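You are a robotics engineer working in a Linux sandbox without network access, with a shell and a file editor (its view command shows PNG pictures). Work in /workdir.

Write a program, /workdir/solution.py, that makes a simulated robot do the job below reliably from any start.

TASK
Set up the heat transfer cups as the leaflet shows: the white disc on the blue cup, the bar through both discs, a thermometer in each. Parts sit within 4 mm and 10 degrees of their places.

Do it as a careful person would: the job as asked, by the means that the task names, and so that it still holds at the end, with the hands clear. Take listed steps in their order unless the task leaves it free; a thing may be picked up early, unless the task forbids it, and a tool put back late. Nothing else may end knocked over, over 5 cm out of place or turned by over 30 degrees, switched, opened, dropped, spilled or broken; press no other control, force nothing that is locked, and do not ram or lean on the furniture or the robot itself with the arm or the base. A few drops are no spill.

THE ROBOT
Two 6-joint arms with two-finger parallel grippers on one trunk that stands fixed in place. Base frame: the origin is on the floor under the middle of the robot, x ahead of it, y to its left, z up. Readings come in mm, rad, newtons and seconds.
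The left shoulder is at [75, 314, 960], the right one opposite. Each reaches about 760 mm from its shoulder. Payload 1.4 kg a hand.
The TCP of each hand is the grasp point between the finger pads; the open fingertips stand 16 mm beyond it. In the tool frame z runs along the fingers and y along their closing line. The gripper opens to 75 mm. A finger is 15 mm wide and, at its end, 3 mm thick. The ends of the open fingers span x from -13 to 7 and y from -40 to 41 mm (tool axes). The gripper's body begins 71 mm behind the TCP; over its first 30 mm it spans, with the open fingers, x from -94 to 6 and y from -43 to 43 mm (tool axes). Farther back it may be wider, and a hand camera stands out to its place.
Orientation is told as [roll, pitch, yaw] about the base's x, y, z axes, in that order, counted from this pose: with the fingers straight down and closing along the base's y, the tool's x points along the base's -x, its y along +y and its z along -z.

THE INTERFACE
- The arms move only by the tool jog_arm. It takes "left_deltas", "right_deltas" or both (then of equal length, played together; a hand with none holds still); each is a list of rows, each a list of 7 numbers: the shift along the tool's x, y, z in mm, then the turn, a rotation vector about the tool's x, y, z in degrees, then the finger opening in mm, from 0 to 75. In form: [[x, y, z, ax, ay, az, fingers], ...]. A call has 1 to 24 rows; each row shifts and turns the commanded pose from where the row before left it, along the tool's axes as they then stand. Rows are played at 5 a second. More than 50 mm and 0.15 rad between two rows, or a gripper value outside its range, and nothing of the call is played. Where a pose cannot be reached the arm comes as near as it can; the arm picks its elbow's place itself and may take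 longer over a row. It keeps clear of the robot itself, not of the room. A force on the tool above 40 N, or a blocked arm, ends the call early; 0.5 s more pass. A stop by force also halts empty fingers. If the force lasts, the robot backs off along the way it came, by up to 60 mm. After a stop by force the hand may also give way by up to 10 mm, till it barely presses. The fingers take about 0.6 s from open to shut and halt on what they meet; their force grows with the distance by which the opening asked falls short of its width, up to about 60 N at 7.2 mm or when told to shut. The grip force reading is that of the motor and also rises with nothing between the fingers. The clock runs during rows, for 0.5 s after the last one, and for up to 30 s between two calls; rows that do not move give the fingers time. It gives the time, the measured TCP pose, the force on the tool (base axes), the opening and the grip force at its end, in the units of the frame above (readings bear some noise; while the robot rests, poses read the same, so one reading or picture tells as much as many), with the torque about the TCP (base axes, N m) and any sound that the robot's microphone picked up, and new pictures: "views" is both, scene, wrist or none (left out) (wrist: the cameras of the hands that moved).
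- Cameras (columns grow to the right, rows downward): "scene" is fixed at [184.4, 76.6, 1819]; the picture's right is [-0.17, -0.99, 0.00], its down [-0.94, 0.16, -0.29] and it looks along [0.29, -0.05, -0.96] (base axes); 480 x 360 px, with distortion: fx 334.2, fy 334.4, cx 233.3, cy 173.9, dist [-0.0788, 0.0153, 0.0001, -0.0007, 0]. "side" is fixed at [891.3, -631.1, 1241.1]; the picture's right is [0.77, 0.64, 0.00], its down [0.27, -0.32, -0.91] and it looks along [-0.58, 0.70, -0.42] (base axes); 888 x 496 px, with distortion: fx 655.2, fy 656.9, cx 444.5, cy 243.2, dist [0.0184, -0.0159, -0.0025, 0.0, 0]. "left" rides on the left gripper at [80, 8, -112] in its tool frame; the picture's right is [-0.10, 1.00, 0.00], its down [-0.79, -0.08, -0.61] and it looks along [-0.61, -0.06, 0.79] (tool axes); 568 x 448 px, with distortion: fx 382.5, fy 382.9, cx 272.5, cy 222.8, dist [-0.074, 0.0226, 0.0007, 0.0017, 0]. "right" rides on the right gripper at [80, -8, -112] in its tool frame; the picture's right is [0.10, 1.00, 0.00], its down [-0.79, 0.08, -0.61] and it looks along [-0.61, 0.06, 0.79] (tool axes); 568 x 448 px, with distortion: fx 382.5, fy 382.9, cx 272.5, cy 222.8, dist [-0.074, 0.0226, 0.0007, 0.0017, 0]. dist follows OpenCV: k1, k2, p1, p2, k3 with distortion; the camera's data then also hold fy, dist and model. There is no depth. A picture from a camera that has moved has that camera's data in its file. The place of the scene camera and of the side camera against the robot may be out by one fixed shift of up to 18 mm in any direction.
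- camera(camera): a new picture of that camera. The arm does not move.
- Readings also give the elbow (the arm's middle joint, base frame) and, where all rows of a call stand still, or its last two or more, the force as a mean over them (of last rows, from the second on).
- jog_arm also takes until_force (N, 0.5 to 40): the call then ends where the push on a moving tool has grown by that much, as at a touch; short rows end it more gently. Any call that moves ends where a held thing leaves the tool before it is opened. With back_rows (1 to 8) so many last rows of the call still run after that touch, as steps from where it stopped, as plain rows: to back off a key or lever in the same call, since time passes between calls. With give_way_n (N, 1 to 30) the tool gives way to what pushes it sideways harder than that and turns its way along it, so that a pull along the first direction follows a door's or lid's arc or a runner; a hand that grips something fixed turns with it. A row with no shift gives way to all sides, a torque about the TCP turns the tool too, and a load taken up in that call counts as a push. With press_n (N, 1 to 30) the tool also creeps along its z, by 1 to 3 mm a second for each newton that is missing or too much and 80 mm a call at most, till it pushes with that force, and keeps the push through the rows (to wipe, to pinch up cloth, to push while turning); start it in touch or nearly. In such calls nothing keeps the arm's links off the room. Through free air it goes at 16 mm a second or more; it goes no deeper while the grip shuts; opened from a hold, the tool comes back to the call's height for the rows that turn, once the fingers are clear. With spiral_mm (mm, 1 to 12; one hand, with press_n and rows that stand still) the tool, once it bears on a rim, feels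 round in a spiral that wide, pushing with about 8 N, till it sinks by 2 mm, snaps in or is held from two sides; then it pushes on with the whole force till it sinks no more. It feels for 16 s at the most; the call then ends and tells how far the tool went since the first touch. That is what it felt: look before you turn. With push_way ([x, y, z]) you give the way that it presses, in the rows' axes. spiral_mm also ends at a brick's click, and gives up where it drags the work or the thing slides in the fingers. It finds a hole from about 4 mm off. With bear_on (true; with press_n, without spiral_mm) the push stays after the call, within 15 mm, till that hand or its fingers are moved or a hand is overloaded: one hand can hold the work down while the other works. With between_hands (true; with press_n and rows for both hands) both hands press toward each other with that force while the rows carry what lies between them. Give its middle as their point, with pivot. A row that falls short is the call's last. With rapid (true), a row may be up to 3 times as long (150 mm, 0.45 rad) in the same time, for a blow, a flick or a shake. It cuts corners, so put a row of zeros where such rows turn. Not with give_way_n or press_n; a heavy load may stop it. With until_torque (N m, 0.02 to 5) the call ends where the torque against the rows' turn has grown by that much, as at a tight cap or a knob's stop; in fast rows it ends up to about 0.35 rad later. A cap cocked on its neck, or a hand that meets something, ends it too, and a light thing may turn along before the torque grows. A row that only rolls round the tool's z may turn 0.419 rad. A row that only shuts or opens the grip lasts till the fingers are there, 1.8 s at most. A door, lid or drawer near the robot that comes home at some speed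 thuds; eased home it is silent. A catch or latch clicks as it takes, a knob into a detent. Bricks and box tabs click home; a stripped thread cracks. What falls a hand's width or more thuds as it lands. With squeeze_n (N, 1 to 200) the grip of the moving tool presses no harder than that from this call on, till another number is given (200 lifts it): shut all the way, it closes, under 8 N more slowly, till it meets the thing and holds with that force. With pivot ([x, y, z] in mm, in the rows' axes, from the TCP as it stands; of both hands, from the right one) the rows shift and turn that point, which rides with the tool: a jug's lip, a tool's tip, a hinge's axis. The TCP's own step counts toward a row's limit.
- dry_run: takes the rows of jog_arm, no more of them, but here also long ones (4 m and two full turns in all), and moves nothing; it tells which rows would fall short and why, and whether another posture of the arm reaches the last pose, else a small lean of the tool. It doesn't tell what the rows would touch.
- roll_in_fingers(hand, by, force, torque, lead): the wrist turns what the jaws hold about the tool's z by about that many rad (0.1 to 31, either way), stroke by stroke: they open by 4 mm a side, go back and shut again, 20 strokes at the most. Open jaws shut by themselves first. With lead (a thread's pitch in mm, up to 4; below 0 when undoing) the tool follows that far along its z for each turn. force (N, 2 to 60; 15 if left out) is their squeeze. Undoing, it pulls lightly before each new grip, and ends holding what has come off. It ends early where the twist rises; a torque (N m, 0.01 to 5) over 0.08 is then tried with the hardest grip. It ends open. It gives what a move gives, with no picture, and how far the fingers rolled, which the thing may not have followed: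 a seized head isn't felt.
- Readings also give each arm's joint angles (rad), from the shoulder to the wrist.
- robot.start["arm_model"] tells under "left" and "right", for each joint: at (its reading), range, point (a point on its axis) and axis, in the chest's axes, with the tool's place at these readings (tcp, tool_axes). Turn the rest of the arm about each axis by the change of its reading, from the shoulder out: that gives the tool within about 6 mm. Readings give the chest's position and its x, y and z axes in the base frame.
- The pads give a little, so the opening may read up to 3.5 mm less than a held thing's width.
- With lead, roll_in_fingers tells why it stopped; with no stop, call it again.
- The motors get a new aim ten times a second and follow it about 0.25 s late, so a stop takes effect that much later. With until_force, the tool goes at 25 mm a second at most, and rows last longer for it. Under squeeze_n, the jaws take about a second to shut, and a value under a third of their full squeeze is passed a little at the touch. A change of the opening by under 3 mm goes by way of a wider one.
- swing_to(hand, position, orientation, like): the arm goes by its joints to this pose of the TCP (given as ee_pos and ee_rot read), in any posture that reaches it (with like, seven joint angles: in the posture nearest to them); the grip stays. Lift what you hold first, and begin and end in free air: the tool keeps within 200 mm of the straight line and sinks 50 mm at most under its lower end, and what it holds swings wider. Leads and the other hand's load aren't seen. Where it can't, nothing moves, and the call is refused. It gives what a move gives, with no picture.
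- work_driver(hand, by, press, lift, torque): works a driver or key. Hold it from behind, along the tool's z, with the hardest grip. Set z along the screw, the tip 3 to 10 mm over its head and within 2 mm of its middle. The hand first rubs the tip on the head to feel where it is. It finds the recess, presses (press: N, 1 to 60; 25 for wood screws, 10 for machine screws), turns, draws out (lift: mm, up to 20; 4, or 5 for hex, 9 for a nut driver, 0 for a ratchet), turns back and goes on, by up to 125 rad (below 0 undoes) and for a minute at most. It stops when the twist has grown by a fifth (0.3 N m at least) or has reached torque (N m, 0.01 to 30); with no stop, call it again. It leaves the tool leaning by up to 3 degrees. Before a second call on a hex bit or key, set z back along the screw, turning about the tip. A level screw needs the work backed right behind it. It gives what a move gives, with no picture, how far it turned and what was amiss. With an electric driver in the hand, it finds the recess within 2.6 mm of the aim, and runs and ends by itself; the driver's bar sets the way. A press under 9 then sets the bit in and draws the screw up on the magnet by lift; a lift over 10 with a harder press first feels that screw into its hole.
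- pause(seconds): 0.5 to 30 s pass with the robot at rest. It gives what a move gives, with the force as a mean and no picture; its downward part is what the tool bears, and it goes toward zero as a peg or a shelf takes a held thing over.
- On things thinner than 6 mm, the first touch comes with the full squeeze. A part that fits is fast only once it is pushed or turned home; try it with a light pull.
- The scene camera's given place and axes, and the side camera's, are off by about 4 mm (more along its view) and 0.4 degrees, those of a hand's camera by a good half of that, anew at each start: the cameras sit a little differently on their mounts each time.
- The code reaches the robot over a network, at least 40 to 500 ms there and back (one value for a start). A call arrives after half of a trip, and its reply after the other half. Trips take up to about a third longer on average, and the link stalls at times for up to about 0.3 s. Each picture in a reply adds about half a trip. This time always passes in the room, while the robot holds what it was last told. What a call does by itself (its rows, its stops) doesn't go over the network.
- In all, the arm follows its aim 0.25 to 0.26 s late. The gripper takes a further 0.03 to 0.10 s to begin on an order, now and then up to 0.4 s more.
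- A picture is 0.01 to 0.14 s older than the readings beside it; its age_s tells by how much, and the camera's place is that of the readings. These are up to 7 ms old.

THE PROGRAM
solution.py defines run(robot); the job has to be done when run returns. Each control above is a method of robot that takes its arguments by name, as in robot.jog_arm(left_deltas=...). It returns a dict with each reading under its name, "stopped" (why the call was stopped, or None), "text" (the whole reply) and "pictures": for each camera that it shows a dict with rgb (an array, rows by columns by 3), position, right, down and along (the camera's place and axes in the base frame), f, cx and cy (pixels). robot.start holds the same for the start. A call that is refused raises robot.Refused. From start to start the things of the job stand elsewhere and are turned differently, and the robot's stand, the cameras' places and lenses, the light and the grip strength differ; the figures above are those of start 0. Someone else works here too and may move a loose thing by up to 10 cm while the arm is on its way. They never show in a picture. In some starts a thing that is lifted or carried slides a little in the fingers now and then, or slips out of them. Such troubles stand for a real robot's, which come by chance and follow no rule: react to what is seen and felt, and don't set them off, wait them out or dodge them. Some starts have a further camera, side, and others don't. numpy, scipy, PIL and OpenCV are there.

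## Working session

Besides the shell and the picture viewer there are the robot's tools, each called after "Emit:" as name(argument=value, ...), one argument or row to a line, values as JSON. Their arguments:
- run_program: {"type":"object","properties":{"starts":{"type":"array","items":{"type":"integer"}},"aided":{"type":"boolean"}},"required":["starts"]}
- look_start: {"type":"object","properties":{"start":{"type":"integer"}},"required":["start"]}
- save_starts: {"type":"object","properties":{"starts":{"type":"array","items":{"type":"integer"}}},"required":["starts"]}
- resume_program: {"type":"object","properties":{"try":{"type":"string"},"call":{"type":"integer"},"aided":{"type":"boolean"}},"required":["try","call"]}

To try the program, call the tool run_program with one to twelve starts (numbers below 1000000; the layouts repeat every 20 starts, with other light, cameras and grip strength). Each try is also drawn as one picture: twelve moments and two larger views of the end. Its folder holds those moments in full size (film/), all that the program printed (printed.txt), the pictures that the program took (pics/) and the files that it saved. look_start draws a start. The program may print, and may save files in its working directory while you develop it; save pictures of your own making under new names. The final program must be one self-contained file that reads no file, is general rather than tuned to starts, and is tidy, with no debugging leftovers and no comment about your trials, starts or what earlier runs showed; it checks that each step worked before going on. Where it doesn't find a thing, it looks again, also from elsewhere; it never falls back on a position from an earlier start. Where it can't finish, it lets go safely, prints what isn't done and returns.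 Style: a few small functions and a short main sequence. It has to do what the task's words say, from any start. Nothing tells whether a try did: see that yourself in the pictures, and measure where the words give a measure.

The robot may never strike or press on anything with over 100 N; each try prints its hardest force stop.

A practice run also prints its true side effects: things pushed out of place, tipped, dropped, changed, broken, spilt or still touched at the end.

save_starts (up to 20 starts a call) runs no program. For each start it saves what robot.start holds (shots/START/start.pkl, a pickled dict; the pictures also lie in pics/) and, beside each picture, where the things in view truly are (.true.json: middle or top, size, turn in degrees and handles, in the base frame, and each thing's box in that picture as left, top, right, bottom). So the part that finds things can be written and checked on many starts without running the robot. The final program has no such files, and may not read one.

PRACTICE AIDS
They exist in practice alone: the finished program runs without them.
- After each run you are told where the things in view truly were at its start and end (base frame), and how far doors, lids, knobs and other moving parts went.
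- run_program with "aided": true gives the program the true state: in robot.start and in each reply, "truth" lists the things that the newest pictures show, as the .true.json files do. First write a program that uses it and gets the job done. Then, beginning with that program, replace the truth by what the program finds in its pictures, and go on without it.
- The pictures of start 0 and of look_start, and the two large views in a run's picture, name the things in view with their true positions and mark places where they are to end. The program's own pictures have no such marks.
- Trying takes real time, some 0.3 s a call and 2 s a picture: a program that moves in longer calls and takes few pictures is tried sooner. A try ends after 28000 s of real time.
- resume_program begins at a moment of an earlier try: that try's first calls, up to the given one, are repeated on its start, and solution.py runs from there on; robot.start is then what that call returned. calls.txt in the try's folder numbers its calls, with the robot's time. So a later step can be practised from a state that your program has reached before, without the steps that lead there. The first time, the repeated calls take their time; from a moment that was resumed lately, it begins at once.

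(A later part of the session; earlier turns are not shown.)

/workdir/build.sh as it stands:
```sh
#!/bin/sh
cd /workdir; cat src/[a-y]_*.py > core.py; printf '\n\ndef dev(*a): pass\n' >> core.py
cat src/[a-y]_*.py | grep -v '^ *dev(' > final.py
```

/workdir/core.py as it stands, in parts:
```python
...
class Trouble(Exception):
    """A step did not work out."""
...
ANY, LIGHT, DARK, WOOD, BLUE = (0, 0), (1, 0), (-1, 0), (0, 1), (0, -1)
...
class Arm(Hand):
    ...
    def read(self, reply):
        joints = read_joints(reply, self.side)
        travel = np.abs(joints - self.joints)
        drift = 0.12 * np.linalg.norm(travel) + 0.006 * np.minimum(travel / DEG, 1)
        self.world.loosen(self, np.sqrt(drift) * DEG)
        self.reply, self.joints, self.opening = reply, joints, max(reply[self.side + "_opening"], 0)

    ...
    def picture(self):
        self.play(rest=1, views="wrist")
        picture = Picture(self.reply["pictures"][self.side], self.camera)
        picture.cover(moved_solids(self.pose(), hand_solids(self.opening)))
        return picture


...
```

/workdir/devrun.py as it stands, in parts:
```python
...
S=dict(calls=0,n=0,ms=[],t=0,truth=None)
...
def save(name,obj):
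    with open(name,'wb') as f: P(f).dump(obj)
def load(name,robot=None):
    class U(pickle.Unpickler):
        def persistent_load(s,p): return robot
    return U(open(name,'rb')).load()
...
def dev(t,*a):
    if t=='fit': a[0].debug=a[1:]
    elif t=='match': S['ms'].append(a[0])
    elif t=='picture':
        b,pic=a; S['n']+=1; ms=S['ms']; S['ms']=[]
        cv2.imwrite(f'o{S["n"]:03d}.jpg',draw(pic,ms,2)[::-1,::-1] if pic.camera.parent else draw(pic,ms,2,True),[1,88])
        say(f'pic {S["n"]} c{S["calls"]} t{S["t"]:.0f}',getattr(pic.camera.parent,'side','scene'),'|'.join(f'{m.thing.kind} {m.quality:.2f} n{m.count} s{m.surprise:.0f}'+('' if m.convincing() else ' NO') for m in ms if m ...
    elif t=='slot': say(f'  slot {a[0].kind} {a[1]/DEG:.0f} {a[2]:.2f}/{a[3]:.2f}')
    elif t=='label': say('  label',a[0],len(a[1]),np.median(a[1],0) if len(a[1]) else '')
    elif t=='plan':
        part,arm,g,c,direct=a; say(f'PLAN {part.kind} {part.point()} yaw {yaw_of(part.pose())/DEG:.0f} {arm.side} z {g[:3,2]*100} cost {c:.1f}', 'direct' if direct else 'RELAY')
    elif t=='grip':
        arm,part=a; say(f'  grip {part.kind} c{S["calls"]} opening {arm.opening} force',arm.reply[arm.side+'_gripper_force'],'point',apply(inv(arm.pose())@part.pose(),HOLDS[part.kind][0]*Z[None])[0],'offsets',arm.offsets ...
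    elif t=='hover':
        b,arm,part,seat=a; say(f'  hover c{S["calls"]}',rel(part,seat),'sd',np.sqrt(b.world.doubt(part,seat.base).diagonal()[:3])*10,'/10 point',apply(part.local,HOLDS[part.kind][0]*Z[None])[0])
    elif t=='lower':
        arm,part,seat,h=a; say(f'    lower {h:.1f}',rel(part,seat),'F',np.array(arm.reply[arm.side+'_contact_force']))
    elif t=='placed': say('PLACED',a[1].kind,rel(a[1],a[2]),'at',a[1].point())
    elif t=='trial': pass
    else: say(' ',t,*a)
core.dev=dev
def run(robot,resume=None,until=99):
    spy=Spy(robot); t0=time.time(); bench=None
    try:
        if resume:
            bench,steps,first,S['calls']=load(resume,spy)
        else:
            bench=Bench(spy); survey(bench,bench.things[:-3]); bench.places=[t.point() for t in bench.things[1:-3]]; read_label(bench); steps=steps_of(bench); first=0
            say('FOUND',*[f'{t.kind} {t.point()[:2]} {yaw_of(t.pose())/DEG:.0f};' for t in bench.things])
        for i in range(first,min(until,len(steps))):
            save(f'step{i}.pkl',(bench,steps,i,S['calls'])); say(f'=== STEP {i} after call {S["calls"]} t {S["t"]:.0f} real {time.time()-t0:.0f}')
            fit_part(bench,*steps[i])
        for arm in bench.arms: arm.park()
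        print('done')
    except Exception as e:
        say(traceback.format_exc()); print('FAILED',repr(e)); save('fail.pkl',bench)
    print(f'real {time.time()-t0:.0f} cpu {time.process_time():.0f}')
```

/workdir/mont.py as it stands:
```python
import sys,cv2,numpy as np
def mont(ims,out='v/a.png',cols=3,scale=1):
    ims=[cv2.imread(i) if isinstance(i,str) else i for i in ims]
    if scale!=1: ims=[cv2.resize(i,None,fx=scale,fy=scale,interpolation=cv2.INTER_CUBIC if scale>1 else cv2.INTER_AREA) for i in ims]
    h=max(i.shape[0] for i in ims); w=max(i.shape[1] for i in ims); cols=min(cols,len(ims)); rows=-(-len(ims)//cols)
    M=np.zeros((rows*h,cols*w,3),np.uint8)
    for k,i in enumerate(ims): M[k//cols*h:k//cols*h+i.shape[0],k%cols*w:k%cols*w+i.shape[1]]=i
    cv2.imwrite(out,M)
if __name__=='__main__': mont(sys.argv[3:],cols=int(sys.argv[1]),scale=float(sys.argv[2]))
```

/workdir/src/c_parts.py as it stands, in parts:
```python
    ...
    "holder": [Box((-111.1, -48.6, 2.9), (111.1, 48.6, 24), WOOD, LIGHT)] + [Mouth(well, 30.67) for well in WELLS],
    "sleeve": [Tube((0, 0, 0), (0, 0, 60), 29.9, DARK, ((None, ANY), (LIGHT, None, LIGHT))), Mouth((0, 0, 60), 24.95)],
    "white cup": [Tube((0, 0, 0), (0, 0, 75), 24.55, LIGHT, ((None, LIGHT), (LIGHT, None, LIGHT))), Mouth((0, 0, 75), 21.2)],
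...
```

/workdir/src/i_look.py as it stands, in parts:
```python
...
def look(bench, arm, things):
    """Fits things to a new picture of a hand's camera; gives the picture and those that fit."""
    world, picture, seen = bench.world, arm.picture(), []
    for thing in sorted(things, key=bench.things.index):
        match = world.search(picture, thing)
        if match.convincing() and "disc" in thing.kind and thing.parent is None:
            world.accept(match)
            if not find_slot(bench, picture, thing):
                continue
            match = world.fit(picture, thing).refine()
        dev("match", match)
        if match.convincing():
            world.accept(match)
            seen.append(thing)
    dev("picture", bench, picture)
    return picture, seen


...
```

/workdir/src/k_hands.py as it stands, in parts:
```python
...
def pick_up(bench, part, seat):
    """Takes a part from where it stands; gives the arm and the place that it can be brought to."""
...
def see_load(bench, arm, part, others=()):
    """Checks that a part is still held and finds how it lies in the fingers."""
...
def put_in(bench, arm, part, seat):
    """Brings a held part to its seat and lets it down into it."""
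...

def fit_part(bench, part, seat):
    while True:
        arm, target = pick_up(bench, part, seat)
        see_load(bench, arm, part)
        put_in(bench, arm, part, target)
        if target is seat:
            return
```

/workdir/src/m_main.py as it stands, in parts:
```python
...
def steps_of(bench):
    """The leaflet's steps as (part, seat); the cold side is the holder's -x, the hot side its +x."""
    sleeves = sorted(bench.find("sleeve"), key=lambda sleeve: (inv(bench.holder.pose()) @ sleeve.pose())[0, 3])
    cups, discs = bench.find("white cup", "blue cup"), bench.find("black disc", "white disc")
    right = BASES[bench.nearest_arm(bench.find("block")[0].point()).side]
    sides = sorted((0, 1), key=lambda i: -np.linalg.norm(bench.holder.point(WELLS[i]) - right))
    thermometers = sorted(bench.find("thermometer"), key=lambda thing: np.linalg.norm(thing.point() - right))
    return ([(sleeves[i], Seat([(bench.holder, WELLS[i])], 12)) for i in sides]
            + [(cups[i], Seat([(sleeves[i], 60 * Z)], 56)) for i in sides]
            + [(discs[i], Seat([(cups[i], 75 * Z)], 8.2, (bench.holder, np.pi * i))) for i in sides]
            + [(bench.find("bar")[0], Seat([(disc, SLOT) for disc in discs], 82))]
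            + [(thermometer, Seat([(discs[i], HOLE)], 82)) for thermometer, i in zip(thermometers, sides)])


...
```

```bash
cd /workdir; d=$(ls -d runs/* | tail -1); grep -v '^    lower' $d/log.txt | cut -c1-220 | head -120
```

```text
pic 1 c4 t16 scene 
  slot white disc 252 0.33/0.22
pic 2 c7 t31 left holder 0.76 n437 s0|white disc 0.90 n29 s0
  label [ 40.2 135.9 190.2] 41 [81. 28. 24.]
  slot white disc 294 1.00/0.64
pic 3 c14 t60 right holder 0.79 n448 s5|white disc 0.95 n124 s3
  label [  7.1 103.3 211.2] 41 [89. 32. 27.]
FOUND leaflet [779.3 -39.1] -106; holder [388.4  40.4] -109; stand [ 562.  -146.6] 99; block [ 547.1 -310.4] 67; blue cup [ 372.3 -151.1] -0; white disc [535.9  32.9] 178; black disc [555.  440.9] -0; sleeve [549.8 192.6
=== STEP 0 after call 14 t 60 real 29
  slot white disc 0 0.33/0.31
pic 4 c20 t87 left sleeve 0.66 n184 s2
PLAN sleeve [547.5 193.1 740.1] yaw 0 left z [ 27.6   0.  -96.1] cost 0.0 direct
pic 5 c23 t96 left sleeve 0.67 n236 s5
  grip sleeve c29 opening 58.9 force 27.5 point [-3.3 -0.2  2.3] offsets [ 0.7  1.8 -3.7  1.9  0.2 -1.5]
pic 6 c31 t113 left sleeve 0.53 n265 s3
pic 7 c33 t121 left holder 0.71 n299 s8|sleeve 0.52 n277 s0
pic 8 c35 t126 left holder 0.68 n314 s1|sleeve 0.52 n276 s3
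  hover c36 xyz [ 0.2 -0.3 15.5] rot [-0.1 -0.  -0. ] sd [5.8 4.1 6.4] /10 point [-4.4 -0.5  3.6]
pic 9 c46 t148 left holder 0.71 n311 s2|sleeve 0.71 n193 s9|white cup 0.92 n16 s2
PLACED sleeve xyz [-0.8  0.2  0. ] rot [ 0.3 -0.3  0.1] at [401.   89.  751.7]
=== STEP 1 after call 46 t 148 real 79
pic 10 c48 t156 left sleeve 0.66 n182 s11|white cup 0.86 n48 s4
PLAN sleeve [252.1 247.6 740.3] yaw 0 right z [  0.   53.  -84.8] cost 0.3 direct
pic 11 c55 t185 right sleeve 0.78 n250 s2
pic 12 c57 t189 right sleeve 0.81 n251 s21
  grip sleeve c63 opening 58.9 force 27.5 point [-3.7  0.9  2.3] offsets [ 0.3 -0.9  1.6 -2.6  0.4  0.5]
pic 13 c65 t206 right sleeve 0.61 n281 s2
pic 14 c68 t218 right holder 0.82 n214 s6|sleeve 0.66 n29 s7|sleeve 0.57 n278 s5
pic 15 c70 t223 right holder 0.71 n285 s13|sleeve 0.53 n37 s1 NO|sleeve 0.59 n276 s2
  hover c72 xyz [-0.4 -0.1 15.6] rot [ 0.  -0.1  0.1] sd [6.6 9.7 7.7] /10 point [-5.6 -0.3  3.9]
pic 16 c82 t248 right holder 0.69 n266 s2|sleeve 0.90 n81 s3|sleeve 0.84 n200 s5
PLACED sleeve xyz [ 1.   2.7 -1.7] rot [ 0.7 -0.5  0.2] at [368.4 -11.4 750.1]
=== STEP 2 after call 82 t 248 real 141
pic 17 c88 t273 left sleeve 0.73 n38 s0|white cup 0.94 n163 s3
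PLAN white cup [384.1 219.  740. ] yaw 0 left z [ 27.6   0.  -96.1] cost 0.0 direct
pic 18 c91 t281 left white cup 0.86 n196 s1
  grip white cup c94 opening 47.8 force 26.7 point [-4.1  0.6  9.5] offsets [ 0.7  1.3 -2.1  1.5 -0.  -1.4]
pic 19 c96 t294 left white cup 0.63 n209 s1
pic 20 c98 t301 left holder 0.66 n109 s4|sleeve 0.54 n106 s1|sleeve 0.79 n135 s28|white cup 0.73 n206 s11
pic 21 c100 t305 left holder 0.57 n146 s1|sleeve 0.51 n109 s2|sleeve 0.79 n142 s3|white cup 0.75 n208 s1
  hover c107 xyz [-0.3  0.1 59.2] rot [-0.1  0.1  0.1] sd [16.9 12.2 12.3] /10 point [-4.7 -0.4 11. ]
pic 22 c122 t349 left holder 0.61 n231 s1|sleeve 0.39 n116 s7 NO|sleeve 0.79 n135 s2|white cup 0.88 n128 s1
PLACED white cup xyz [-0.  -0.5  1.8] rot [ 0.3 -0.4 -0.1] at [400.9  90.3 756.4]
=== STEP 3 after call 122 t 349 real 206
pic 23 c127 t372 right blue cup 0.93 n148 s1|sleeve 0.83 n46 s1
PLAN blue cup [ 367.9 -153.3  740. ] yaw -0 right z [ 27.6   0.  -96.1] cost 0.0 direct
pic 24 c130 t381 right blue cup 0.01 n175 s0 NO
Traceback (most recent call last):
  File "/workdir/devrun.py", line 63, in run
    fit_part(bench,*steps[i])
    ~~~~~~~~^^^^^^^^^^^^^^^^^
  File "/workdir/core.py", line 1340, in fit_part
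    arm, target = pick_up(bench, part, seat)
                  ~~~~~~~^^^^^^^^^^^^^^^^^^^
  File "/workdir/core.py", line 1250, in pick_up
    raise Trouble("the %s is not where it was" % part.kind)
core.Trouble: the blue cup is not where it was
```

```bash
cd /workdir; d=$(ls -d runs/* | tail -1); grep '^    lower' $d/log.txt | cut -c1-220; wc -l src/*; python mont.py 2 0.85 $d/o008.jpg $d/o015.jpg $d/o021.jpg $d/o022.jpg
```

```text
    lower 11.5 xyz [ 1.1 -0.1 12.6] rot [ 0.1 -0.3 -0. ] F [0.4 0.  1.8]
    lower 7.5 xyz [ 0.9 -0.1  9.3] rot [ 0.1 -0.3 -0. ] F [ 0.3 -0.1  0.2]
    lower 3.5 xyz [0.9 0.3 4.7] rot [ 0.2 -0.1  0. ] F [-0.4  0.8  0.2]
    lower -0.5 xyz [-0.3 -0.4  1.2] rot [-0.1 -0.  -0.1] F [0.  0.9 1.3]
    lower -4.5 xyz [ 0.4 -0.1 -1.4] rot [ 0.2 -0.2  0.1] F [0.6 0.7 4. ]
    lower -8.5 xyz [ 1.   1.  -1.7] rot [-0.  -0.3  0.1] F [-0.9  1.5  7. ]
    lower 11.6 xyz [-0.3  1.6 11.5] rot [ 0.2 -0.1  0.2] F [ 1.1 -0.2  0.8]
    lower 7.6 xyz [0.7 0.8 9. ] rot [0.2 0.  0. ] F [ 0.4 -0.7  1.1]
    lower 3.6 xyz [2.2 2.5 5.9] rot [0.6 0.  0. ] F [ 0.3 -0.6  1. ]
    lower -0.4 xyz [2.2 2.2 1.4] rot [ 0.6  0.  -0.1] F [-0.5  0.   1. ]
    lower -4.4 xyz [ 1.9  2.5 -1.7] rot [ 0.4 -0.1  0. ] F [-1.  -1.4  2.8]
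    lower -8.4 xyz [ 2.9  3.1 -2.1] rot [ 0.7 -0.   0.2] F [-1.  -1.1  5.2]
    lower 55.2 xyz [ 0.2  0.8 57.4] rot [0.1 0.1 0.1] F [-0.1  0.4  1. ]
    lower 51.2 xyz [ 0.4 -0.5 52.8] rot [-0.1 -0.  -0. ] F [ 0.4 -0.7  0.8]
    lower 47.2 xyz [ 1.1  0.6 49.3] rot [0.2 0.  0.1] F [-0.3 -0.4  0.3]
    lower 39.2 xyz [ 0.6 -0.7 41.8] rot [-0.  -0.1 -0. ] F [-0.3 -0.2  1.2]
    lower 31.2 xyz [ 1.1 -0.5 34.6] rot [-0.  -0.1  0.1] F [0.5 0.6 0.3]
    lower 23.2 xyz [ 0.8 -1.  25.6] rot [-0.  -0.1 -0. ] F [0.2 0.1 0.9]
    lower 15.2 xyz [ 0.7 -0.8 18.3] rot [-0.  -0.3 -0. ] F [-0.3 -0.3  0.8]
    lower 7.2 xyz [ 0.9 -0.8  9.2] rot [-0.  -0.1 -0.1] F [-0.1 -0.7 -0.5]
    lower 3.2 xyz [ 0.1 -1.1  4.1] rot [-0.  -0.3 -0. ] F [-1.   0.   0.4]
    lower -0.8 xyz [ 0.3 -0.8  0.9] rot [ 0.1 -0.2 -0.1] F [-1.5  0.8  2.6]
    lower -4.8 xyz [ 0.5 -1.1  0.8] rot [ 0.  -0.3 -0.1] F [-0.4  1.1  2.7]
  154 src/a_geom.py
  108 src/b_shapes.py
   29 src/c_parts.py
  133 src/d_vision.py
  204 src/e_world.py
  127 src/f_survey.py
   89 src/g_room.py
   86 src/h_arm.py
  163 src/i_look.py
  108 src/j_plan.py
  143 src/k_hands.py
   27 src/m_main.py
 1371 total
```

View /workdir/v/a.png

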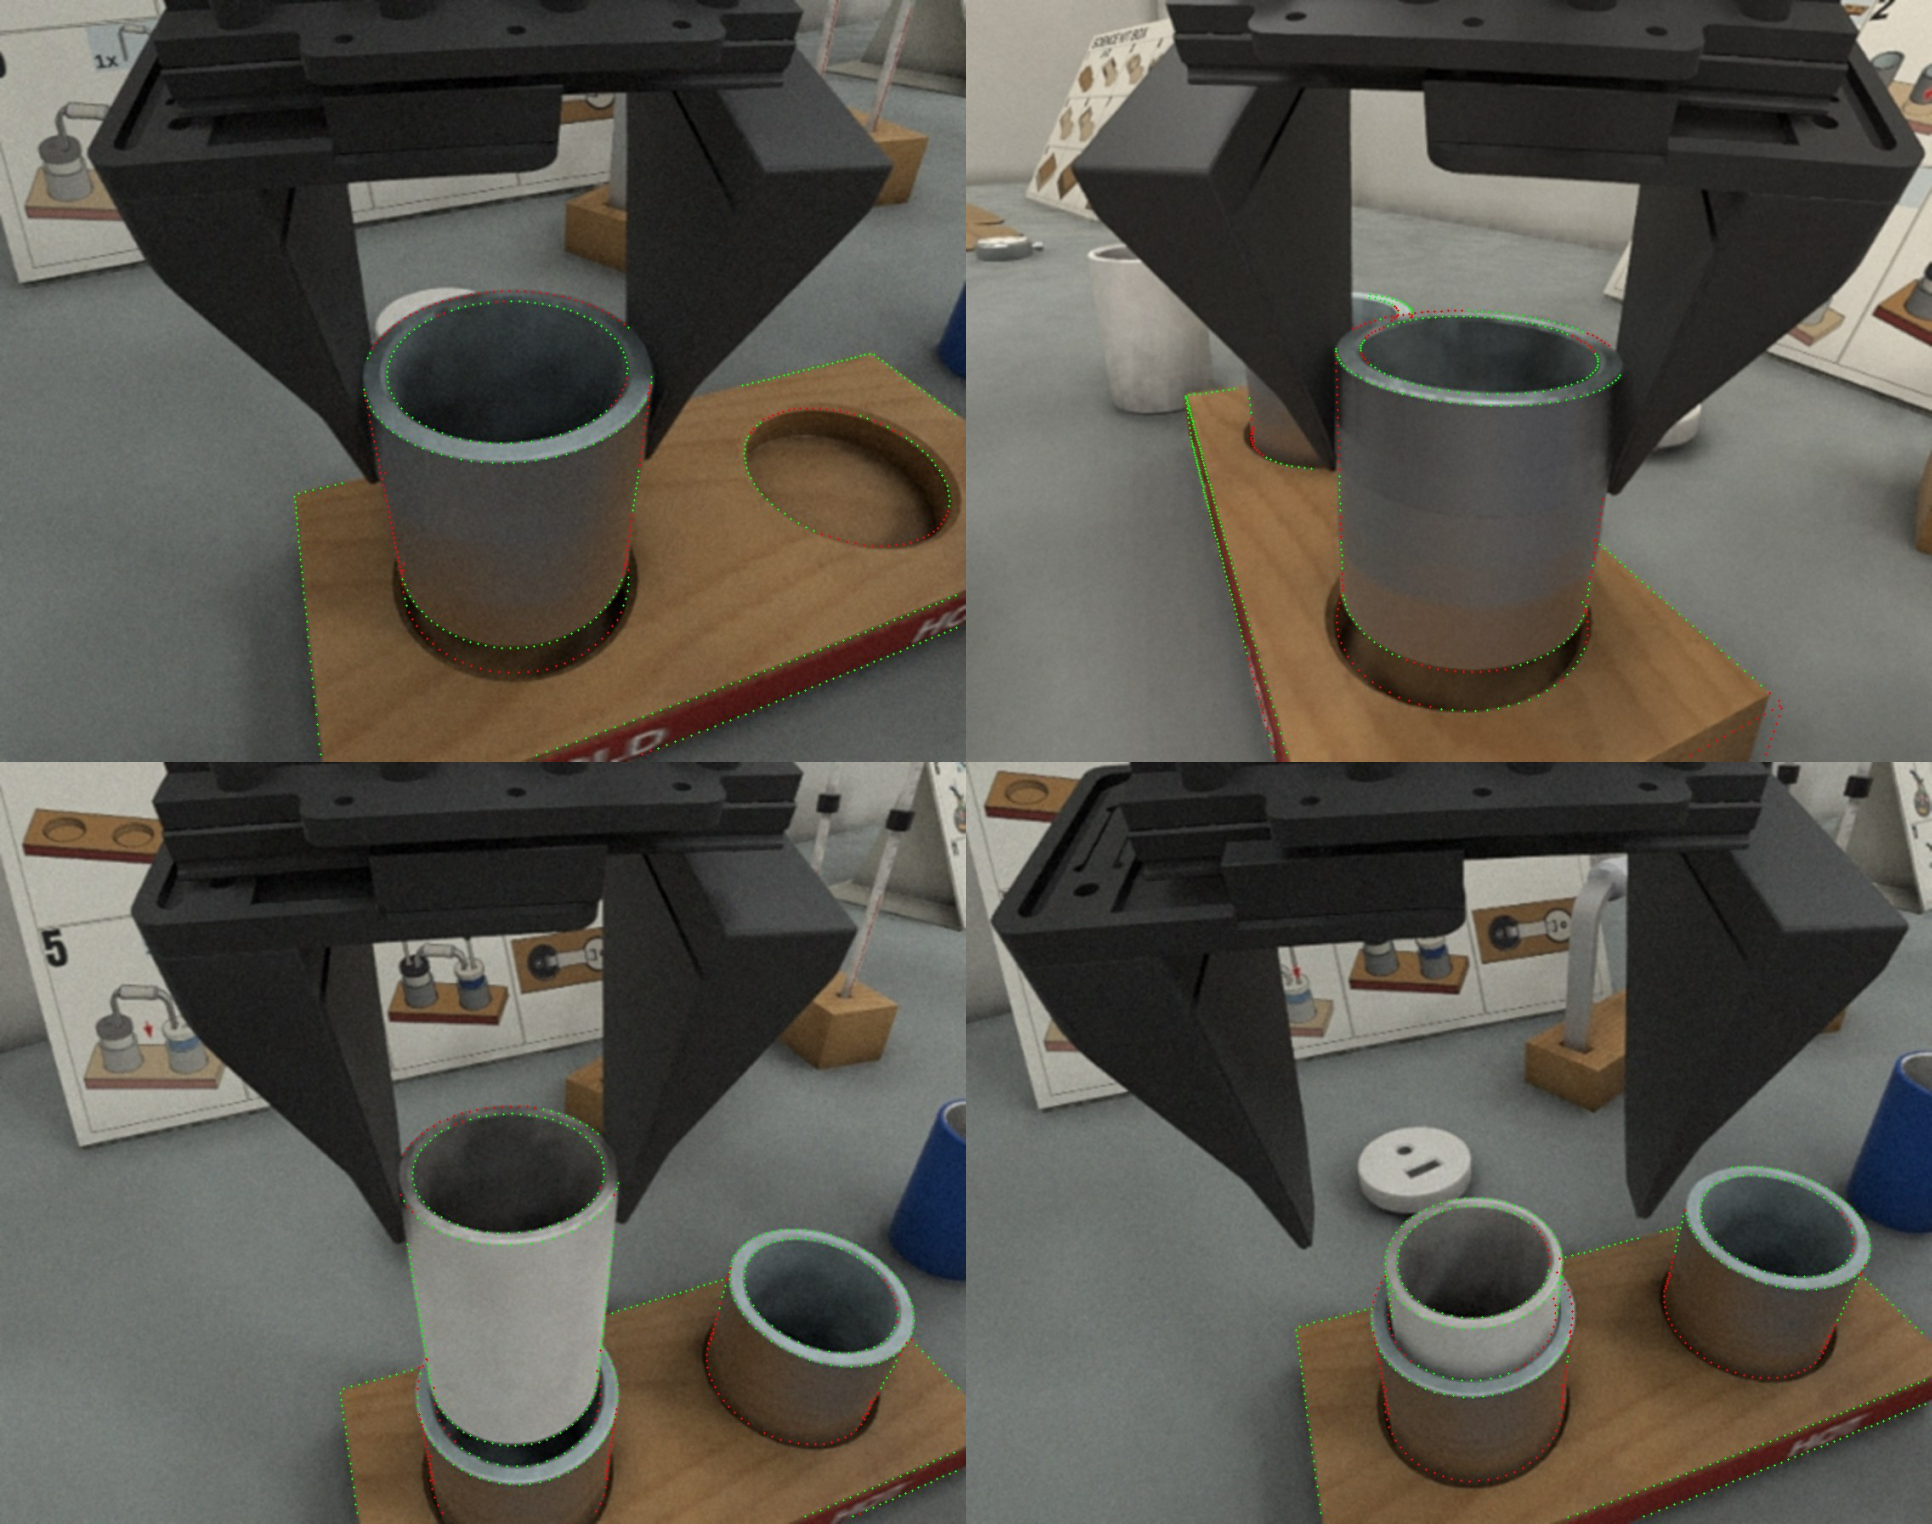

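```bash
cd /workdir; python - <<'E'
s=open('src/k_hands.py').read()
a=s.index('def fit_part')
s=s[:a]+'''def fit_part(bench, part, seat):
    for _ in range(4):
        try:
            arm, target = pick_up(bench, part, seat)
        except Trouble as trouble:
            dev("trouble", trouble)
            continue
        see_load(bench, arm, part)
        put_in(bench, arm, part, target)
        if target is seat:
            return
    raise Trouble("the %s could not be fitted" % part.kind)
'''
open('src/k_hands.py','w').write(s)
s=open('src/m_main.py').read()
s=s.replace('WELLS[i])], 12)','WELLS[i])], 14)').replace('60 * Z)], 56)','60 * Z)], 54)')
open('src/m_main.py','w').write(s)
s=open('src/c_parts.py').read()
s=s.replace('29.9, DARK, ((None, ANY), (LIGHT, None, LIGHT))','29.9, ANY, ((None, ANY), (ANY, None, LIGHT))')
open('src/c_parts.py','w').write(s)
s=open('src/i_look.py').read()
s=s.replace('''arm.picture(), []
''','''arm.picture(), []
    dev("before", bench, picture, things)
''')
open('src/i_look.py','w').write(s)
s=open('devrun.py').read()
s=s.replace("    elif t=='trial': pass\n","""    elif t=='trial': pass
    elif t=='before': save(f'b{S["n"]+1:03d}.pkl',(a[0],a[1].camera,a[2]))
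""")
s=s.replace("bench,steps,first,S['calls']=load(resume,spy)","bench,steps,first,S['calls']=load(resume,spy); steps=[(p,s2) for (p,s),s2 in zip(steps,[s for _,s in steps])]\n            for p,s in steps: s.depth={'sleeve':14,'white cup':54,'blue cup':54}.get(p.kind,DEPTHS.get(p.kind,s.depth))")
s=s.replace("S=dict(","DEPTHS={}\nS=dict(")
open('devrun.py','w').write(s)
E
./build.sh; cat > res.sh <<'E'
#!/bin/sh
# res.sh RUN STEP [UNTIL]
cat > /workdir/solution.py <<F
import sys
sys.path.insert(0,'/workdir')
import devrun
def run(robot): devrun.run(robot,${1:+resume='/workdir/runs/$1/step$2.pkl',}until=${3:-99})
F
[ -n "$1" ] && grep "STEP $2" /workdir/runs/$1/log.txt; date
E
chmod +x res.sh; ./res.sh 009_start58 3; sed -n '120,124p' runs/009_start58/calls.txt | cut -c1-150
```

```text
=== STEP 3 after call 122 t 349 real 206
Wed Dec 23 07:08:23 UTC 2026
120 344.2 s jog_arm
121 347.5 s jog_arm
122 348.6 s jog_arm
123 356.2 s jog_arm
124 361.3 s jog_arm
```

Emit:
resume_program(
  try="009_start58",
  call=122,
)

```text
start 58: the program ran to its end; ended at 1295 s after 358 calls; force stops 0; side effects: ht thermometer is still touched; picture: runs/010_start58/film.png
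truly, at the start (base frame, mm): weighted cup holder middle [372.0, 40.0, 752.0], turned -109.0 degrees; small sleeve middle [534.0, 194.0, 770.0], turned -177.0 degrees; small white cup middle [375.0, 219.0, 777.0], turned -141.0 degrees; small black disc middle [539.0, 445.0, 749.0], turned -106.0 degrees; small sleeve middle [244.0, 250.0, 770.0], turned 71.0 degrees; small blue cup middle [354.0, -152.0, 777.0], turned 95.0 degrees; small white disc middle [520.0, 33.0, 749.0], turned 178.0 degrees; small wrapped bar middle [548.0, -147.0, 812.0], turned -81.0 degrees; short thermometer middle [505.0, -302.0, 848.0], turned -113.0 degrees; short thermometer middle [565.0, -325.0, 848.0], turned -113.0 degrees; green and blue rung middle [245.0, -590.0, 753.0], turned -176.0 degrees; thumb nut middle [385.0, -590.0, 749.0], turned -90.0 degrees; green and blue rung middle [245.0, -665.0, 753.0], turned -4.0 degrees; red and yellow rung middle [400.0, -665.0, 753.0], turned 3.0 degrees; drilled block middle [535.0, -311.0, 762.0], turned -113.0 degrees; red and yellow rung middle [245.0, -740.0, 753.0], turned 6.0 degrees
truly, at the end (base frame, mm): weighted cup holder middle [372.0, 40.0, 752.0], turned -109.0 degrees; small sleeve middle [387.0, 93.0, 786.0], turned -158.0 degrees; small white cup middle [374.0, 95.0, 789.0], turned -126.0 degrees; small black disc middle [297.0, 114.0, 750.0], turned -89.0 degrees; small sleeve middle [355.0, -13.0, 790.0], turned 60.0 degrees; small blue cup middle [344.0, -6.0, 789.0], turned 63.0 degrees; small white disc middle [272.0, 26.0, 750.0], turned 61.0 degrees; small wrapped bar middle [253.0, 90.0, 767.0], turned -114.0 degrees; short thermometer middle [401.0, 99.0, 950.0], turned -11.0 degrees; short thermometer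 middle [566.0, -324.0, 848.0], turned -114.0 degrees; bar stand middle [547.0, -147.0, 755.0], turned -81.0 degrees; heat transfer leaflet middle [764.0, -41.0, 873.0], turned -107.0 degrees
FAILED Trouble('the thermometer does not go in')
real 704 cpu 81
```

```bash
cd /workdir; d=$(ls -d runs/* | tail -1); grep -v '^    lower' $d/log.txt | cut -c1-220 | head -120
```

```text
=== STEP 3 after call 122 t 0 real 0
pic 1 c127 t371 right blue cup 0.92 n148 s1|sleeve 0.92 n48 s2
PLAN blue cup [ 367.9 -153.2  740. ] yaw -0 right z [ 27.6   0.  -96.1] cost 0.0 direct
pic 2 c130 t380 right blue cup 0.00 n174 s0 NO
  trouble the blue cup is not where it was
pic 3 c132 t384 right blue cup 0.01 n145 s1 NO|sleeve 0.92 n133 s1
pic 4 c135 t396 scene 
pic 5 c139 t411 right stand 0.93 n126 s2|blue cup 0.81 n148 s4|sleeve 0.91 n55 s0|bar 0.61 n52 s0
PLAN blue cup [ 444.4 -145.4  740.1] yaw -0 right z [ 27.6   0.  -96.1] cost 0.0 direct
pic 6 c142 t421 right blue cup 0.86 n175 s1
  grip blue cup c146 opening 48.1 force 27.7 point [-1.7 -0.6 11.8] offsets [-0.3 -0.4 -0.5 -1.9  0.4  1.3]
pic 7 c148 t436 right blue cup 0.83 n192 s0
pic 8 c150 t442 right holder 0.80 n151 s17|blue cup 0.88 n192 s0|sleeve 0.66 n48 s9|sleeve 0.83 n107 s4|white cup 0.93 n22 s1
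pic 9 c152 t448 right holder 0.79 n167 s5|blue cup 0.88 n192 s0|sleeve 0.67 n39 s6|sleeve 0.79 n110 s3|white cup 0.76 n12 s0 NO
  hover c156 xyz [-0.2 -0.  57.9] rot [-0.1  0.1  0. ] sd [9.1 8.7 8.6] /10 point [-2.3 -0.2 11.1]
pic 10 c172 t488 right holder 0.79 n228 s1|blue cup 0.90 n106 s3|sleeve 0.62 n55 s1|sleeve 0.75 n117 s20|white cup 0.93 n60 s8
PLACED blue cup xyz [ 0.9  1.4 -1.3] rot [-0.5  0.3  0.1] at [367.5 -10.2 756. ]
=== STEP 4 after call 172 t 488 real 83
  slot black disc 252 1.00/0.64
pic 11 c178 t512 left black disc 0.88 n132 s0
PLAN black disc [545.4 445.8 740. ] yaw -107 left z [ 13.8  23.9 -96.1] cost 0.0 direct
  slot black disc 0 0.99/0.61
pic 12 c181 t520 left black disc 0.88 n166 s0
  grip black disc c184 opening 56.3 force 25.9 point [-1.4 -2.5  8.8] offsets [-0.   0.9 -1.9  1.  -0.3 -1. ]
pic 13 c186 t532 left black disc 0.77 n179 s3
pic 14 c189 t543 left holder 0.64 n237 s5|blue cup 0.45 n51 s34 NO|black disc 0.73 n179 s0|sleeve 0.40 n114 s50 NO|sleeve 0.47 n67 s4 NO|white cup 0.56 n83 s51 NO
pic 15 c192 t550 left holder 0.64 n256 s1|blue cup 0.56 n40 s37 NO|black disc 0.70 n179 s0|sleeve 0.33 n122 s25 NO|sleeve 0.48 n58 s3 NO|white cup 0.21 n67 s0 NO
  hover c194 xyz [-0.  -0.2 11.8] rot [ 0.  -0.1  0.2] sd [5.7 7.8 7.2] /10 point [-3.7 -0.1  9.8]
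pic 16 c200 t566 left holder 0.64 n256 s1|blue cup 0.54 n39 s28 NO|black disc 0.71 n179 s0|sleeve 0.17 n122 s0 NO|sleeve 0.51 n57 s4|white cup 0.34 n67 s4 NO
pic 17 c203 t580 right holder 0.65 n84 s2|blue cup 0.75 n96 s5|black disc 0.39 n84 s13 NO|sleeve 0.33 n87 s6 NO|sleeve 0.46 n41 s4 NO|white cup 0.12 n68 s0 NO
  hover c211 xyz [-0.4  0.6 12. ] rot [-0.2  0.1 -0.2] sd [11.6 13.3 12.2] /10 point [-3.7 -0.   9.8]
pic 18 c219 t612 left holder 0.64 n248 s3|blue cup 0.09 n28 s0 NO|black disc 0.85 n161 s23|sleeve 0.53 n104 s50 NO|sleeve 0.42 n79 s7 NO|white cup 0.09 n24 s0 NO
PLACED black disc xyz [ 1.7 -3.2  0.4] rot [-0.2  0.7  0.5] at [400.3  88.5 824.5]
=== STEP 5 after call 219 t 612 real 169
  slot white disc 0 1.00/0.59
pic 19 c225 t635 left holder 0.92 n23 s2|white disc 0.95 n172 s1
PLAN white disc [530.3  34.9 739.7] yaw 179 right z [-13.7 -51.2 -84.8] cost 0.7 direct
  slot white disc 0 0.99/0.65
pic 20 c233 t666 right white disc 0.92 n204 s0
  slot white disc 0 0.98/0.65
pic 21 c235 t670 right white disc 0.92 n206 s0
  grip white disc c238 opening 56.3 force 27.0 point [0.4 2.3 9.9] offsets [-0.1  0.2 -1.1 -1.3  0.   0.8]
pic 22 c240 t683 right white disc 0.71 n238 s0
pic 23 c243 t694 right holder 0.90 n51 s1|blue cup 0.75 n105 s31|white disc 0.55 n237 s1|black disc 0.14 n122 s2 NO|sleeve 0.46 n51 s7 NO|sleeve 0.60 n112 s38 NO
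pic 24 c245 t699 right holder 0.78 n79 s3|blue cup 0.66 n61 s5|white disc 0.64 n237 s0|black disc 0.14 n107 s1 NO|sleeve 0.49 n70 s15 NO|sleeve 0.56 n136 s28
  hover c245 xyz [ 0.1  0.2 12.9] rot [ 0.1 -0.3  0.5] sd [1.2 3.3 2.1] /10 point [ 0.2 -0.3  9.5]
pic 25 c254 t719 right holder 0.77 n66 s1|blue cup 0.43 n12 s1 NO|white disc 0.86 n207 s3|black disc 0.20 n135 s8 NO|sleeve 0.67 n75 s28|sleeve 0.67 n115 s10
PLACED white disc xyz [ 0.8 -1.1  0.8] rot [-0.4  0.6  0.5] at [365.4 -10.2 825.5]
=== STEP 6 after call 254 t 719 real 238
pic 26 c256 t726 right stand 0.92 n162 s4|block 0.91 n132 s3|bar 0.52 n169 s2|thermometer 0.83 n73 s2
PLAN bar [ 560.  -143.2  747.6] yaw 99 right z [ 25.9 -33.  -90.8] cost 0.8 direct
pic 27 c260 t740 right stand 0.77 n93 s2|bar 0.58 n110 s13
  grip bar c264 opening 23.8 force 27.3 point [-2.1  0.6  3. ] offsets [ 0.4  0.  -1.  -1.6 -0.4  1.3]
pic 28 c266 t755 right bar 0.61 n129 s4
pic 29 c268 t763 right holder 0.71 n67 s2|black disc 0.51 n92 s58 NO|sleeve 0.64 n49 s4|bar 0.59 n129 s1
pic 30 c270 t768 right holder 0.69 n79 s4|black disc 0.24 n88 s1 NO|sleeve 0.52 n67 s2|bar 0.61 n128 s0
pic 31 c273 t781 left holder 0.81 n134 s3|white disc 0.72 n84 s1|black disc 0.73 n93 s10|sleeve 0.74 n80 s7|sleeve 0.69 n42 s1|white cup 0.08 n23 s0 NO|bar 0.54 n148 s13
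pic 32 c277 t797 left holder 0.69 n225 s4|white disc 0.48 n100 s17 NO|black disc 0.67 n81 s19|sleeve 0.55 n69 s3|sleeve 0.28 n73 s1 NO|white cup 0.13 n20 s0 NO|bar 0.34 n146 s12 NO
  hover c283 xyz [-0.1 -0.6 85.9] rot [-0.   0.1  0. ] sd [11.7 11.8 12.3] /10 point [-3.2 -0.3  0.9]
pic 33 c290 t821 right holder 0.65 n80 s3|black disc 0.06 n89 s0 NO|sleeve 0.35 n65 s1 NO|bar 0.29 n128 s4 NO
pic 34 c291 t824 right holder 0.63 n78 s0|black disc 0.06 n87 s0 NO|sleeve 0.33 n65 s1 NO|bar 0.45 n145 s15
pic 35 c293 t829 left holder 0.73 n171 s1|white disc 0.60 n108 s25|black disc 0.25 n83 s0 NO|sleeve 0.51 n69 s2|sleeve 0.56 n73 s3|white cup 0.02 n20 s0 NO|bar 0.36 n142 s2
  hover c301 xyz [ 5.1 -3.7 89.3] rot [-1.2  0.2 -0.2] sd [20.  21.1 21.2] /10 point [ -0.9  -0.2 -13.6]
pic 36 c322 t894 right holder 0.32 n101 s2 NO|white disc 0.15 n146 s3 NO|black disc 0.14 n93 s0 NO|sleeve 0.33 n67 s7 NO|sleeve 0.65 n37 s5|bar 0.38 n71 s6 NO
PLACED bar xyz [-19.    6.8 -32.3] rot [4.1 0.5 1. ] at [362.6  47.2 729.2]
=== STEP 7 after call 322 t 894 real 409
pic 37 c328 t923 right stand 0.93 n115 s3|block 0.91 n124 s16|thermometer 0.77 n91 s1|thermometer 0.84 n48 s3
PLAN thermometer [ 517.9 -296.   748.4] yaw 68 right z [-32.1 -55.7 -76.6] cost 0.7 direct
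pic 38 c331 t934 right block 0.89 n51 s0|thermometer 0.80 n102 s2|thermometer 0.91 n61 s8
pic 39 c333 t938 right block 0.95 n21 s0|thermometer 0.82 n78 s3|thermometer 0.87 n78 s1
  grip thermometer c340 opening 5.8 force 28.7 point [-6.5 -0.1  3.6] offsets [ 0.6 -0.2 -0.7 -1.9  0.2  1.2]
pic 40 c342 t960 right thermometer 0.90 n66 s0
pic 41 c345 t970 right thermometer 0.91 n65 s1
pic 42 c348 t976 right thermometer 0.91 n67 s0
pic 43 c351 t988 left holder 0.54 n189 s4|white disc 0.03 n57 s0 NO|black disc 0.04 n73 s0 NO|sleeve 0.08 n67 s0 NO|sleeve 0.06 n38 s0 NO|white cup 0.10 n17 s0 NO|bar 0.27 n40 s3 NO|thermometer 0.77 n100 s6
pic 44 c354 t1000 left holder 0.62 n213 s3|white disc 0.05 n89 s0 NO|black disc 0.02 n75 s0 NO|sleeve 0.15 n69 s0 NO|sleeve 0.16 n67 s0 NO|white cup 0.09 n16 s0 NO|bar 0.26 n55 s0 NO|thermometer 0.54 n101 s10
  hover c362 xyz [-2.7 -2.2 85.1] rot [ 0.2 -0.3  0.2] sd [24.6 22.8 26. ] /10 point [-6.4  0.   4. ]
pic 45 c371 t1033 right thermometer 0.88 n68 s0
pic 46 c373 t1040 left holder 0.53 n181 s2|white disc 0.08 n111 s0 NO|black disc 0.07 n64 s0 NO|sleeve 0.11 n74 s0 NO|sleeve 0.09 n79 s0 NO|white cup 0.01 n20 s0 NO|bar 0.34 n63 s1 NO|thermometer 0.49 n100 s2
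  hover c373 xyz [ 0.2 -0.3 86. ] rot [0.6 0.1 0.1] sd [12.7  6.2  4.2] /10 point [-6.6  0.   4.1]
pic 47 c382 t1060 right thermometer 0.90 n67 s0
pic 48 c385 t1073 left holder 0.59 n190 s4|white disc 0.01 n56 s0 NO|black disc 0.03 n74 s0 NO|sleeve 0.07 n67 s0 NO|sleeve 0.09 n38 s0 NO|white cup 0.14 n17 s0 NO|bar 0.12 n40 s3 NO|thermometer 0.72 n103 s1
  hover c386 xyz [ 0.7  0.1 86.2] rot [ 0.1 -0.2 -0.1] sd [ 8.6 12.6  9.8] /10 point [-6.6  0.   4.1]
pic 49 c394 t1092 right thermometer 0.90 n66 s0
pic 50 c396 t1099 left holder 0.56 n210 s1|white disc 0.04 n66 s0 NO|black disc 0.01 n72 s0 NO|sleeve 0.06 n67 s0 NO|sleeve 0.08 n59 s0 NO|white cup 0.09 n18 s0 NO|bar 0.13 n52 s6 NO|thermometer 0.62 n102 s0
  hover c401 xyz [-0.2  0.5 85.9] rot [ 0.1  0.1 -0.1] sd [17.5 16.  18.6] /10 point [-6.5  0.   4. ]
pic 51 c410 t1126 right thermometer 0.87 n68 s0
pic 52 c413 t1139 left holder 0.55 n181 s3|white disc 0.09 n111 s1 NO|black disc 0.12 n62 s0 NO|sleeve 0.14 n74 s0 NO|sleeve 0.07 n79 s0 NO|white cup 0.02 n20 s0 NO|bar 0.36 n63 s1 NO|thermometer 0.52 n100 s2
  hover c415 xyz [-1.  -1.  85.5] rot [ 0.1  0.  -0. ] sd [15.5 10.1  8.9] /10 point [-6.4  0.   3.9]
pic 53 c424 t1162 right thermometer 0.87 n68 s0
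pic 54 c428 t1179 left holder 0.37 n160 s3 NO|white disc 0.23 n36 s4 NO|black disc 0.19 n90 s1 NO|sleeve 0.23 n87 s2 NO|sleeve 0.29 n28 s1 NO|white cup 0.35 n24 s3 NO|bar 0.37 n44 s21 NO|thermometer 0.73 n96 s2
  hover c436 xyz [-1.7 -2.2 85.4] rot [ 0.2 -0.1 -0.2] sd [34.1 38.9 35.6] /10 point [-6.3 -0.   3.7]
pic 55 c445 t1212 right thermometer 0.89 n66 s0
pic 56 c448 t1222 left holder 0.57 n212 s1|white disc 0.05 n69 s0 NO|black disc 0.02 n73 s0 NO|sleeve 0.04 n67 s0 NO|sleeve 0.06 n59 s0 NO|white cup 0.02 n18 s0 NO|bar 0.10 n52 s1 NO|thermometer 0.59 n101 s2
  hover c456 xyz [ 0.7 -0.  86. ] rot [ 0.1 -0.2 -0. ] sd [19.2 17.8 19. ] /10 point [-6.4 -0.   3.8]
pic 57 c466 t1258 right thermometer 0.88 n68 s0
pic 58 c469 t1270 left holder 0.53 n180 s2|white disc 0.07 n112 s0 NO|black disc 0.10 n64 s0 NO|sleeve 0.05 n73 s0 NO|sleeve 0.09 n79 s0 NO|white cup 0.02 n20 s0 NO|bar 0.32 n63 s1 NO|thermometer 0.45 n100 s3
  hover c472 xyz [ 1.3 -1.5 86.7] rot [-0.1  0.2  0.1] sd [16.9 12.4 12. ] /10 point [-6.3 -0.   3.7]
Traceback (most recent call last):
  File "/workdir/devrun.py", line 66, in run
    fit_part(bench,*steps[i])
    ~~~~~~~~^^^^^^^^^^^^^^^^^
  File "/workdir/core.py", line 1347, in fit_part
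    put_in(bench, arm, part, target)
    ~~~~~~^^^^^^^^^^^^^^^^^^^^^^^^^^
  File "/workdir/core.py", line 1333, in put_in
    raise Trouble("the %s does not go in" % part.kind)
core.Trouble: the thermometer does not go in
```

```bash
cd /workdir; d=$(ls -d runs/* | tail -1); awk '/STEP 4/,/STEP 7/' $d/log.txt | grep -E '^    lower|hover|STEP' | cut -c5-90 | head -48; python mont.py 3 0.58 $d/o010.jpg $d/o014.jpg $d/o017.jpg $d/o018.jpg $d/o024.jpg $d/o025.jpg $d/o031.jpg $d/o032.jpg $d/o035.jpg
```

```text
STEP 4 after call 172 t 488 real 83
ver c194 xyz [-0.  -0.2 11.8] rot [ 0.  -0.1  0.2] sd [5.7 7.8 7.2] /10 point [-3.7 -0
lower 7.8 xyz [-0.3 -0.2  7. ] rot [ 0.2  0.  -0. ] F [ 0.2 -0.2 -0.1]
lower 3.8 xyz [0.6 1.  5.9] rot [ 0.1 -0.  -0.1] F [0.5 0.1 3.2]
lower -0.2 xyz [1.1 0.3 5.4] rot [0.4 0.4 0.2] F [0.9 0.3 6.4]
ver c211 xyz [-0.4  0.6 12. ] rot [-0.2  0.1 -0.2] sd [11.6 13.3 12.2] /10 point [-3.7
lower 8.0 xyz [-0.7  1.   6.7] rot [-0.3 -0.   0.2] F [ 0.6 -0.4  2.3]
lower 4.0 xyz [-2.   0.6  4.7] rot [-0.3  0.1 -0.1] F [ 0.  -0.2  5.5]
lower 0.0 xyz [-0.9  1.9  4.4] rot [-0.2  0.1  0.1] F [-1.1 -0.5  6.9]
lower -4.0 xyz [-1.1  0.4  3.5] rot [ 0.1  0.  -0.1] F [-0.3  1.1  8. ]
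STEP 5 after call 219 t 612 real 169
ver c245 xyz [ 0.1  0.2 12.9] rot [ 0.1 -0.3  0.5] sd [1.2 3.3 2.1] /10 point [ 0.2 -0
lower 8.9 xyz [-1.4  0.5  7.7] rot [0.2 0.1 0.1] F [-1.6 -1.7 -0.5]
lower 4.9 xyz [0.4 0.  6.1] rot [ 0.  -0.1 -0.1] F [-0.1  0.1  1.5]
lower 0.9 xyz [0.2 0.2 2.1] rot [ 0.1  0.  -0.1] F [0.5 0.1 0.9]
lower -3.1 xyz [ 0.8 -0.8  1.7] rot [-0.2  0.2  0.1] F [-0.5  1.6  6.6]
lower -7.1 xyz [ 0.4 -0.4  1.4] rot [-0.2  0.2  0.1] F [-0.7  0.6  8.5]
STEP 6 after call 254 t 719 real 238
ver c283 xyz [-0.1 -0.6 85.9] rot [-0.   0.1  0. ] sd [11.7 11.8 12.3] /10 point [-3.2
lower 81.9 xyz [-0.4 -2.3 80.1] rot [-0.   0.3 -0. ] F [-0.7 -0.1  0.7]
lower 77.9 xyz [-0.4 -1.3 79.1] rot [-0.   0.2 -0. ] F [0.2 1.1 3.8]
lower 73.9 xyz [ 4.8 -1.6 78.3] rot [-0.9 -0.1 -0.4] F [0.2 1.7 6.5]
lower 65.9 xyz [14.2 -3.  77. ] rot [-2.6 -0.5 -1. ] F [1.8 1.6 8.1]
ver c301 xyz [ 5.1 -3.7 89.3] rot [-1.2  0.2 -0.2] sd [20.  21.1 21.2] /10 point [ -0.
lower 85.3 xyz [-18.5   8.7  56.1] rot [4.8 1.4 0.4] F [-0.5 -0.1 -0.4]
lower 81.3 xyz [-11.1   5.8  65.1] rot [2.8 0.4 0.3] F [ 2.7  1.7 -0.4]
lower 77.3 xyz [-10.6   5.7  63. ] rot [2.7 0.4 0.2] F [ 1.9  2.7 -0.1]
lower 73.3 xyz [-10.2   5.5  59.3] rot [2.5 0.5 0.3] F [2.1 2.3 0.8]
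lower 65.3 xyz [-9.   5.5 52.9] rot [2.6 0.1 0.1] F [1.8 4.6 1.5]
lower 57.3 xyz [-13.8   9.3  46.7] rot [ 3.1 -0.   0.7] F [1.7 3.1 0.5]
lower 49.3 xyz [-14.7   8.5  37.5] rot [ 3.5 -0.1  0.6] F [0.9 4.4 0.7]
lower 41.3 xyz [-14.5   9.5  31.8] rot [ 3.4 -0.4  0.7] F [0.4 1.9 0.4]
lower 33.3 xyz [-12.4  11.   25.9] rot [ 3.2 -0.8  0.7] F [0.8 2.3 0.8]
lower 25.3 xyz [-12.3  11.2  18.6] rot [ 3.1 -1.1  0.8] F [0.8 3.  1.2]
lower 17.3 xyz [-15.4   5.6  -1.7] rot [3.4 0.6 0.6] F [-0.9  0.1  1. ]
lower 9.3 xyz [-13.7   7.   -2.6] rot [3.2 0.1 0.6] F [1.7 3.3 0.6]
lower 1.3 xyz [-15.    8.7  -8.2] rot [ 3.5 -0.3  0.8] F [1.5 3.7 0.4]
lower -2.7 xyz [-14.    9.8  -9.6] rot [ 3.4 -0.6  0.9] F [1.1 3.5 1.8]
lower -6.7 xyz [-13.8  10.1 -14.7] rot [ 3.3 -0.8  0.8] F [0.2 2.  0.8]
lower -10.7 xyz [-12.9  11.4 -14.7] rot [ 3.2 -1.2  0.8] F [0.  1.4 0.7]
lower -14.7 xyz [-18.2   6.1 -32.7] rot [3.9 0.6 1. ] F [-2.  -0.5  2.5]
STEP 7 after call 322 t 894 real 409
```

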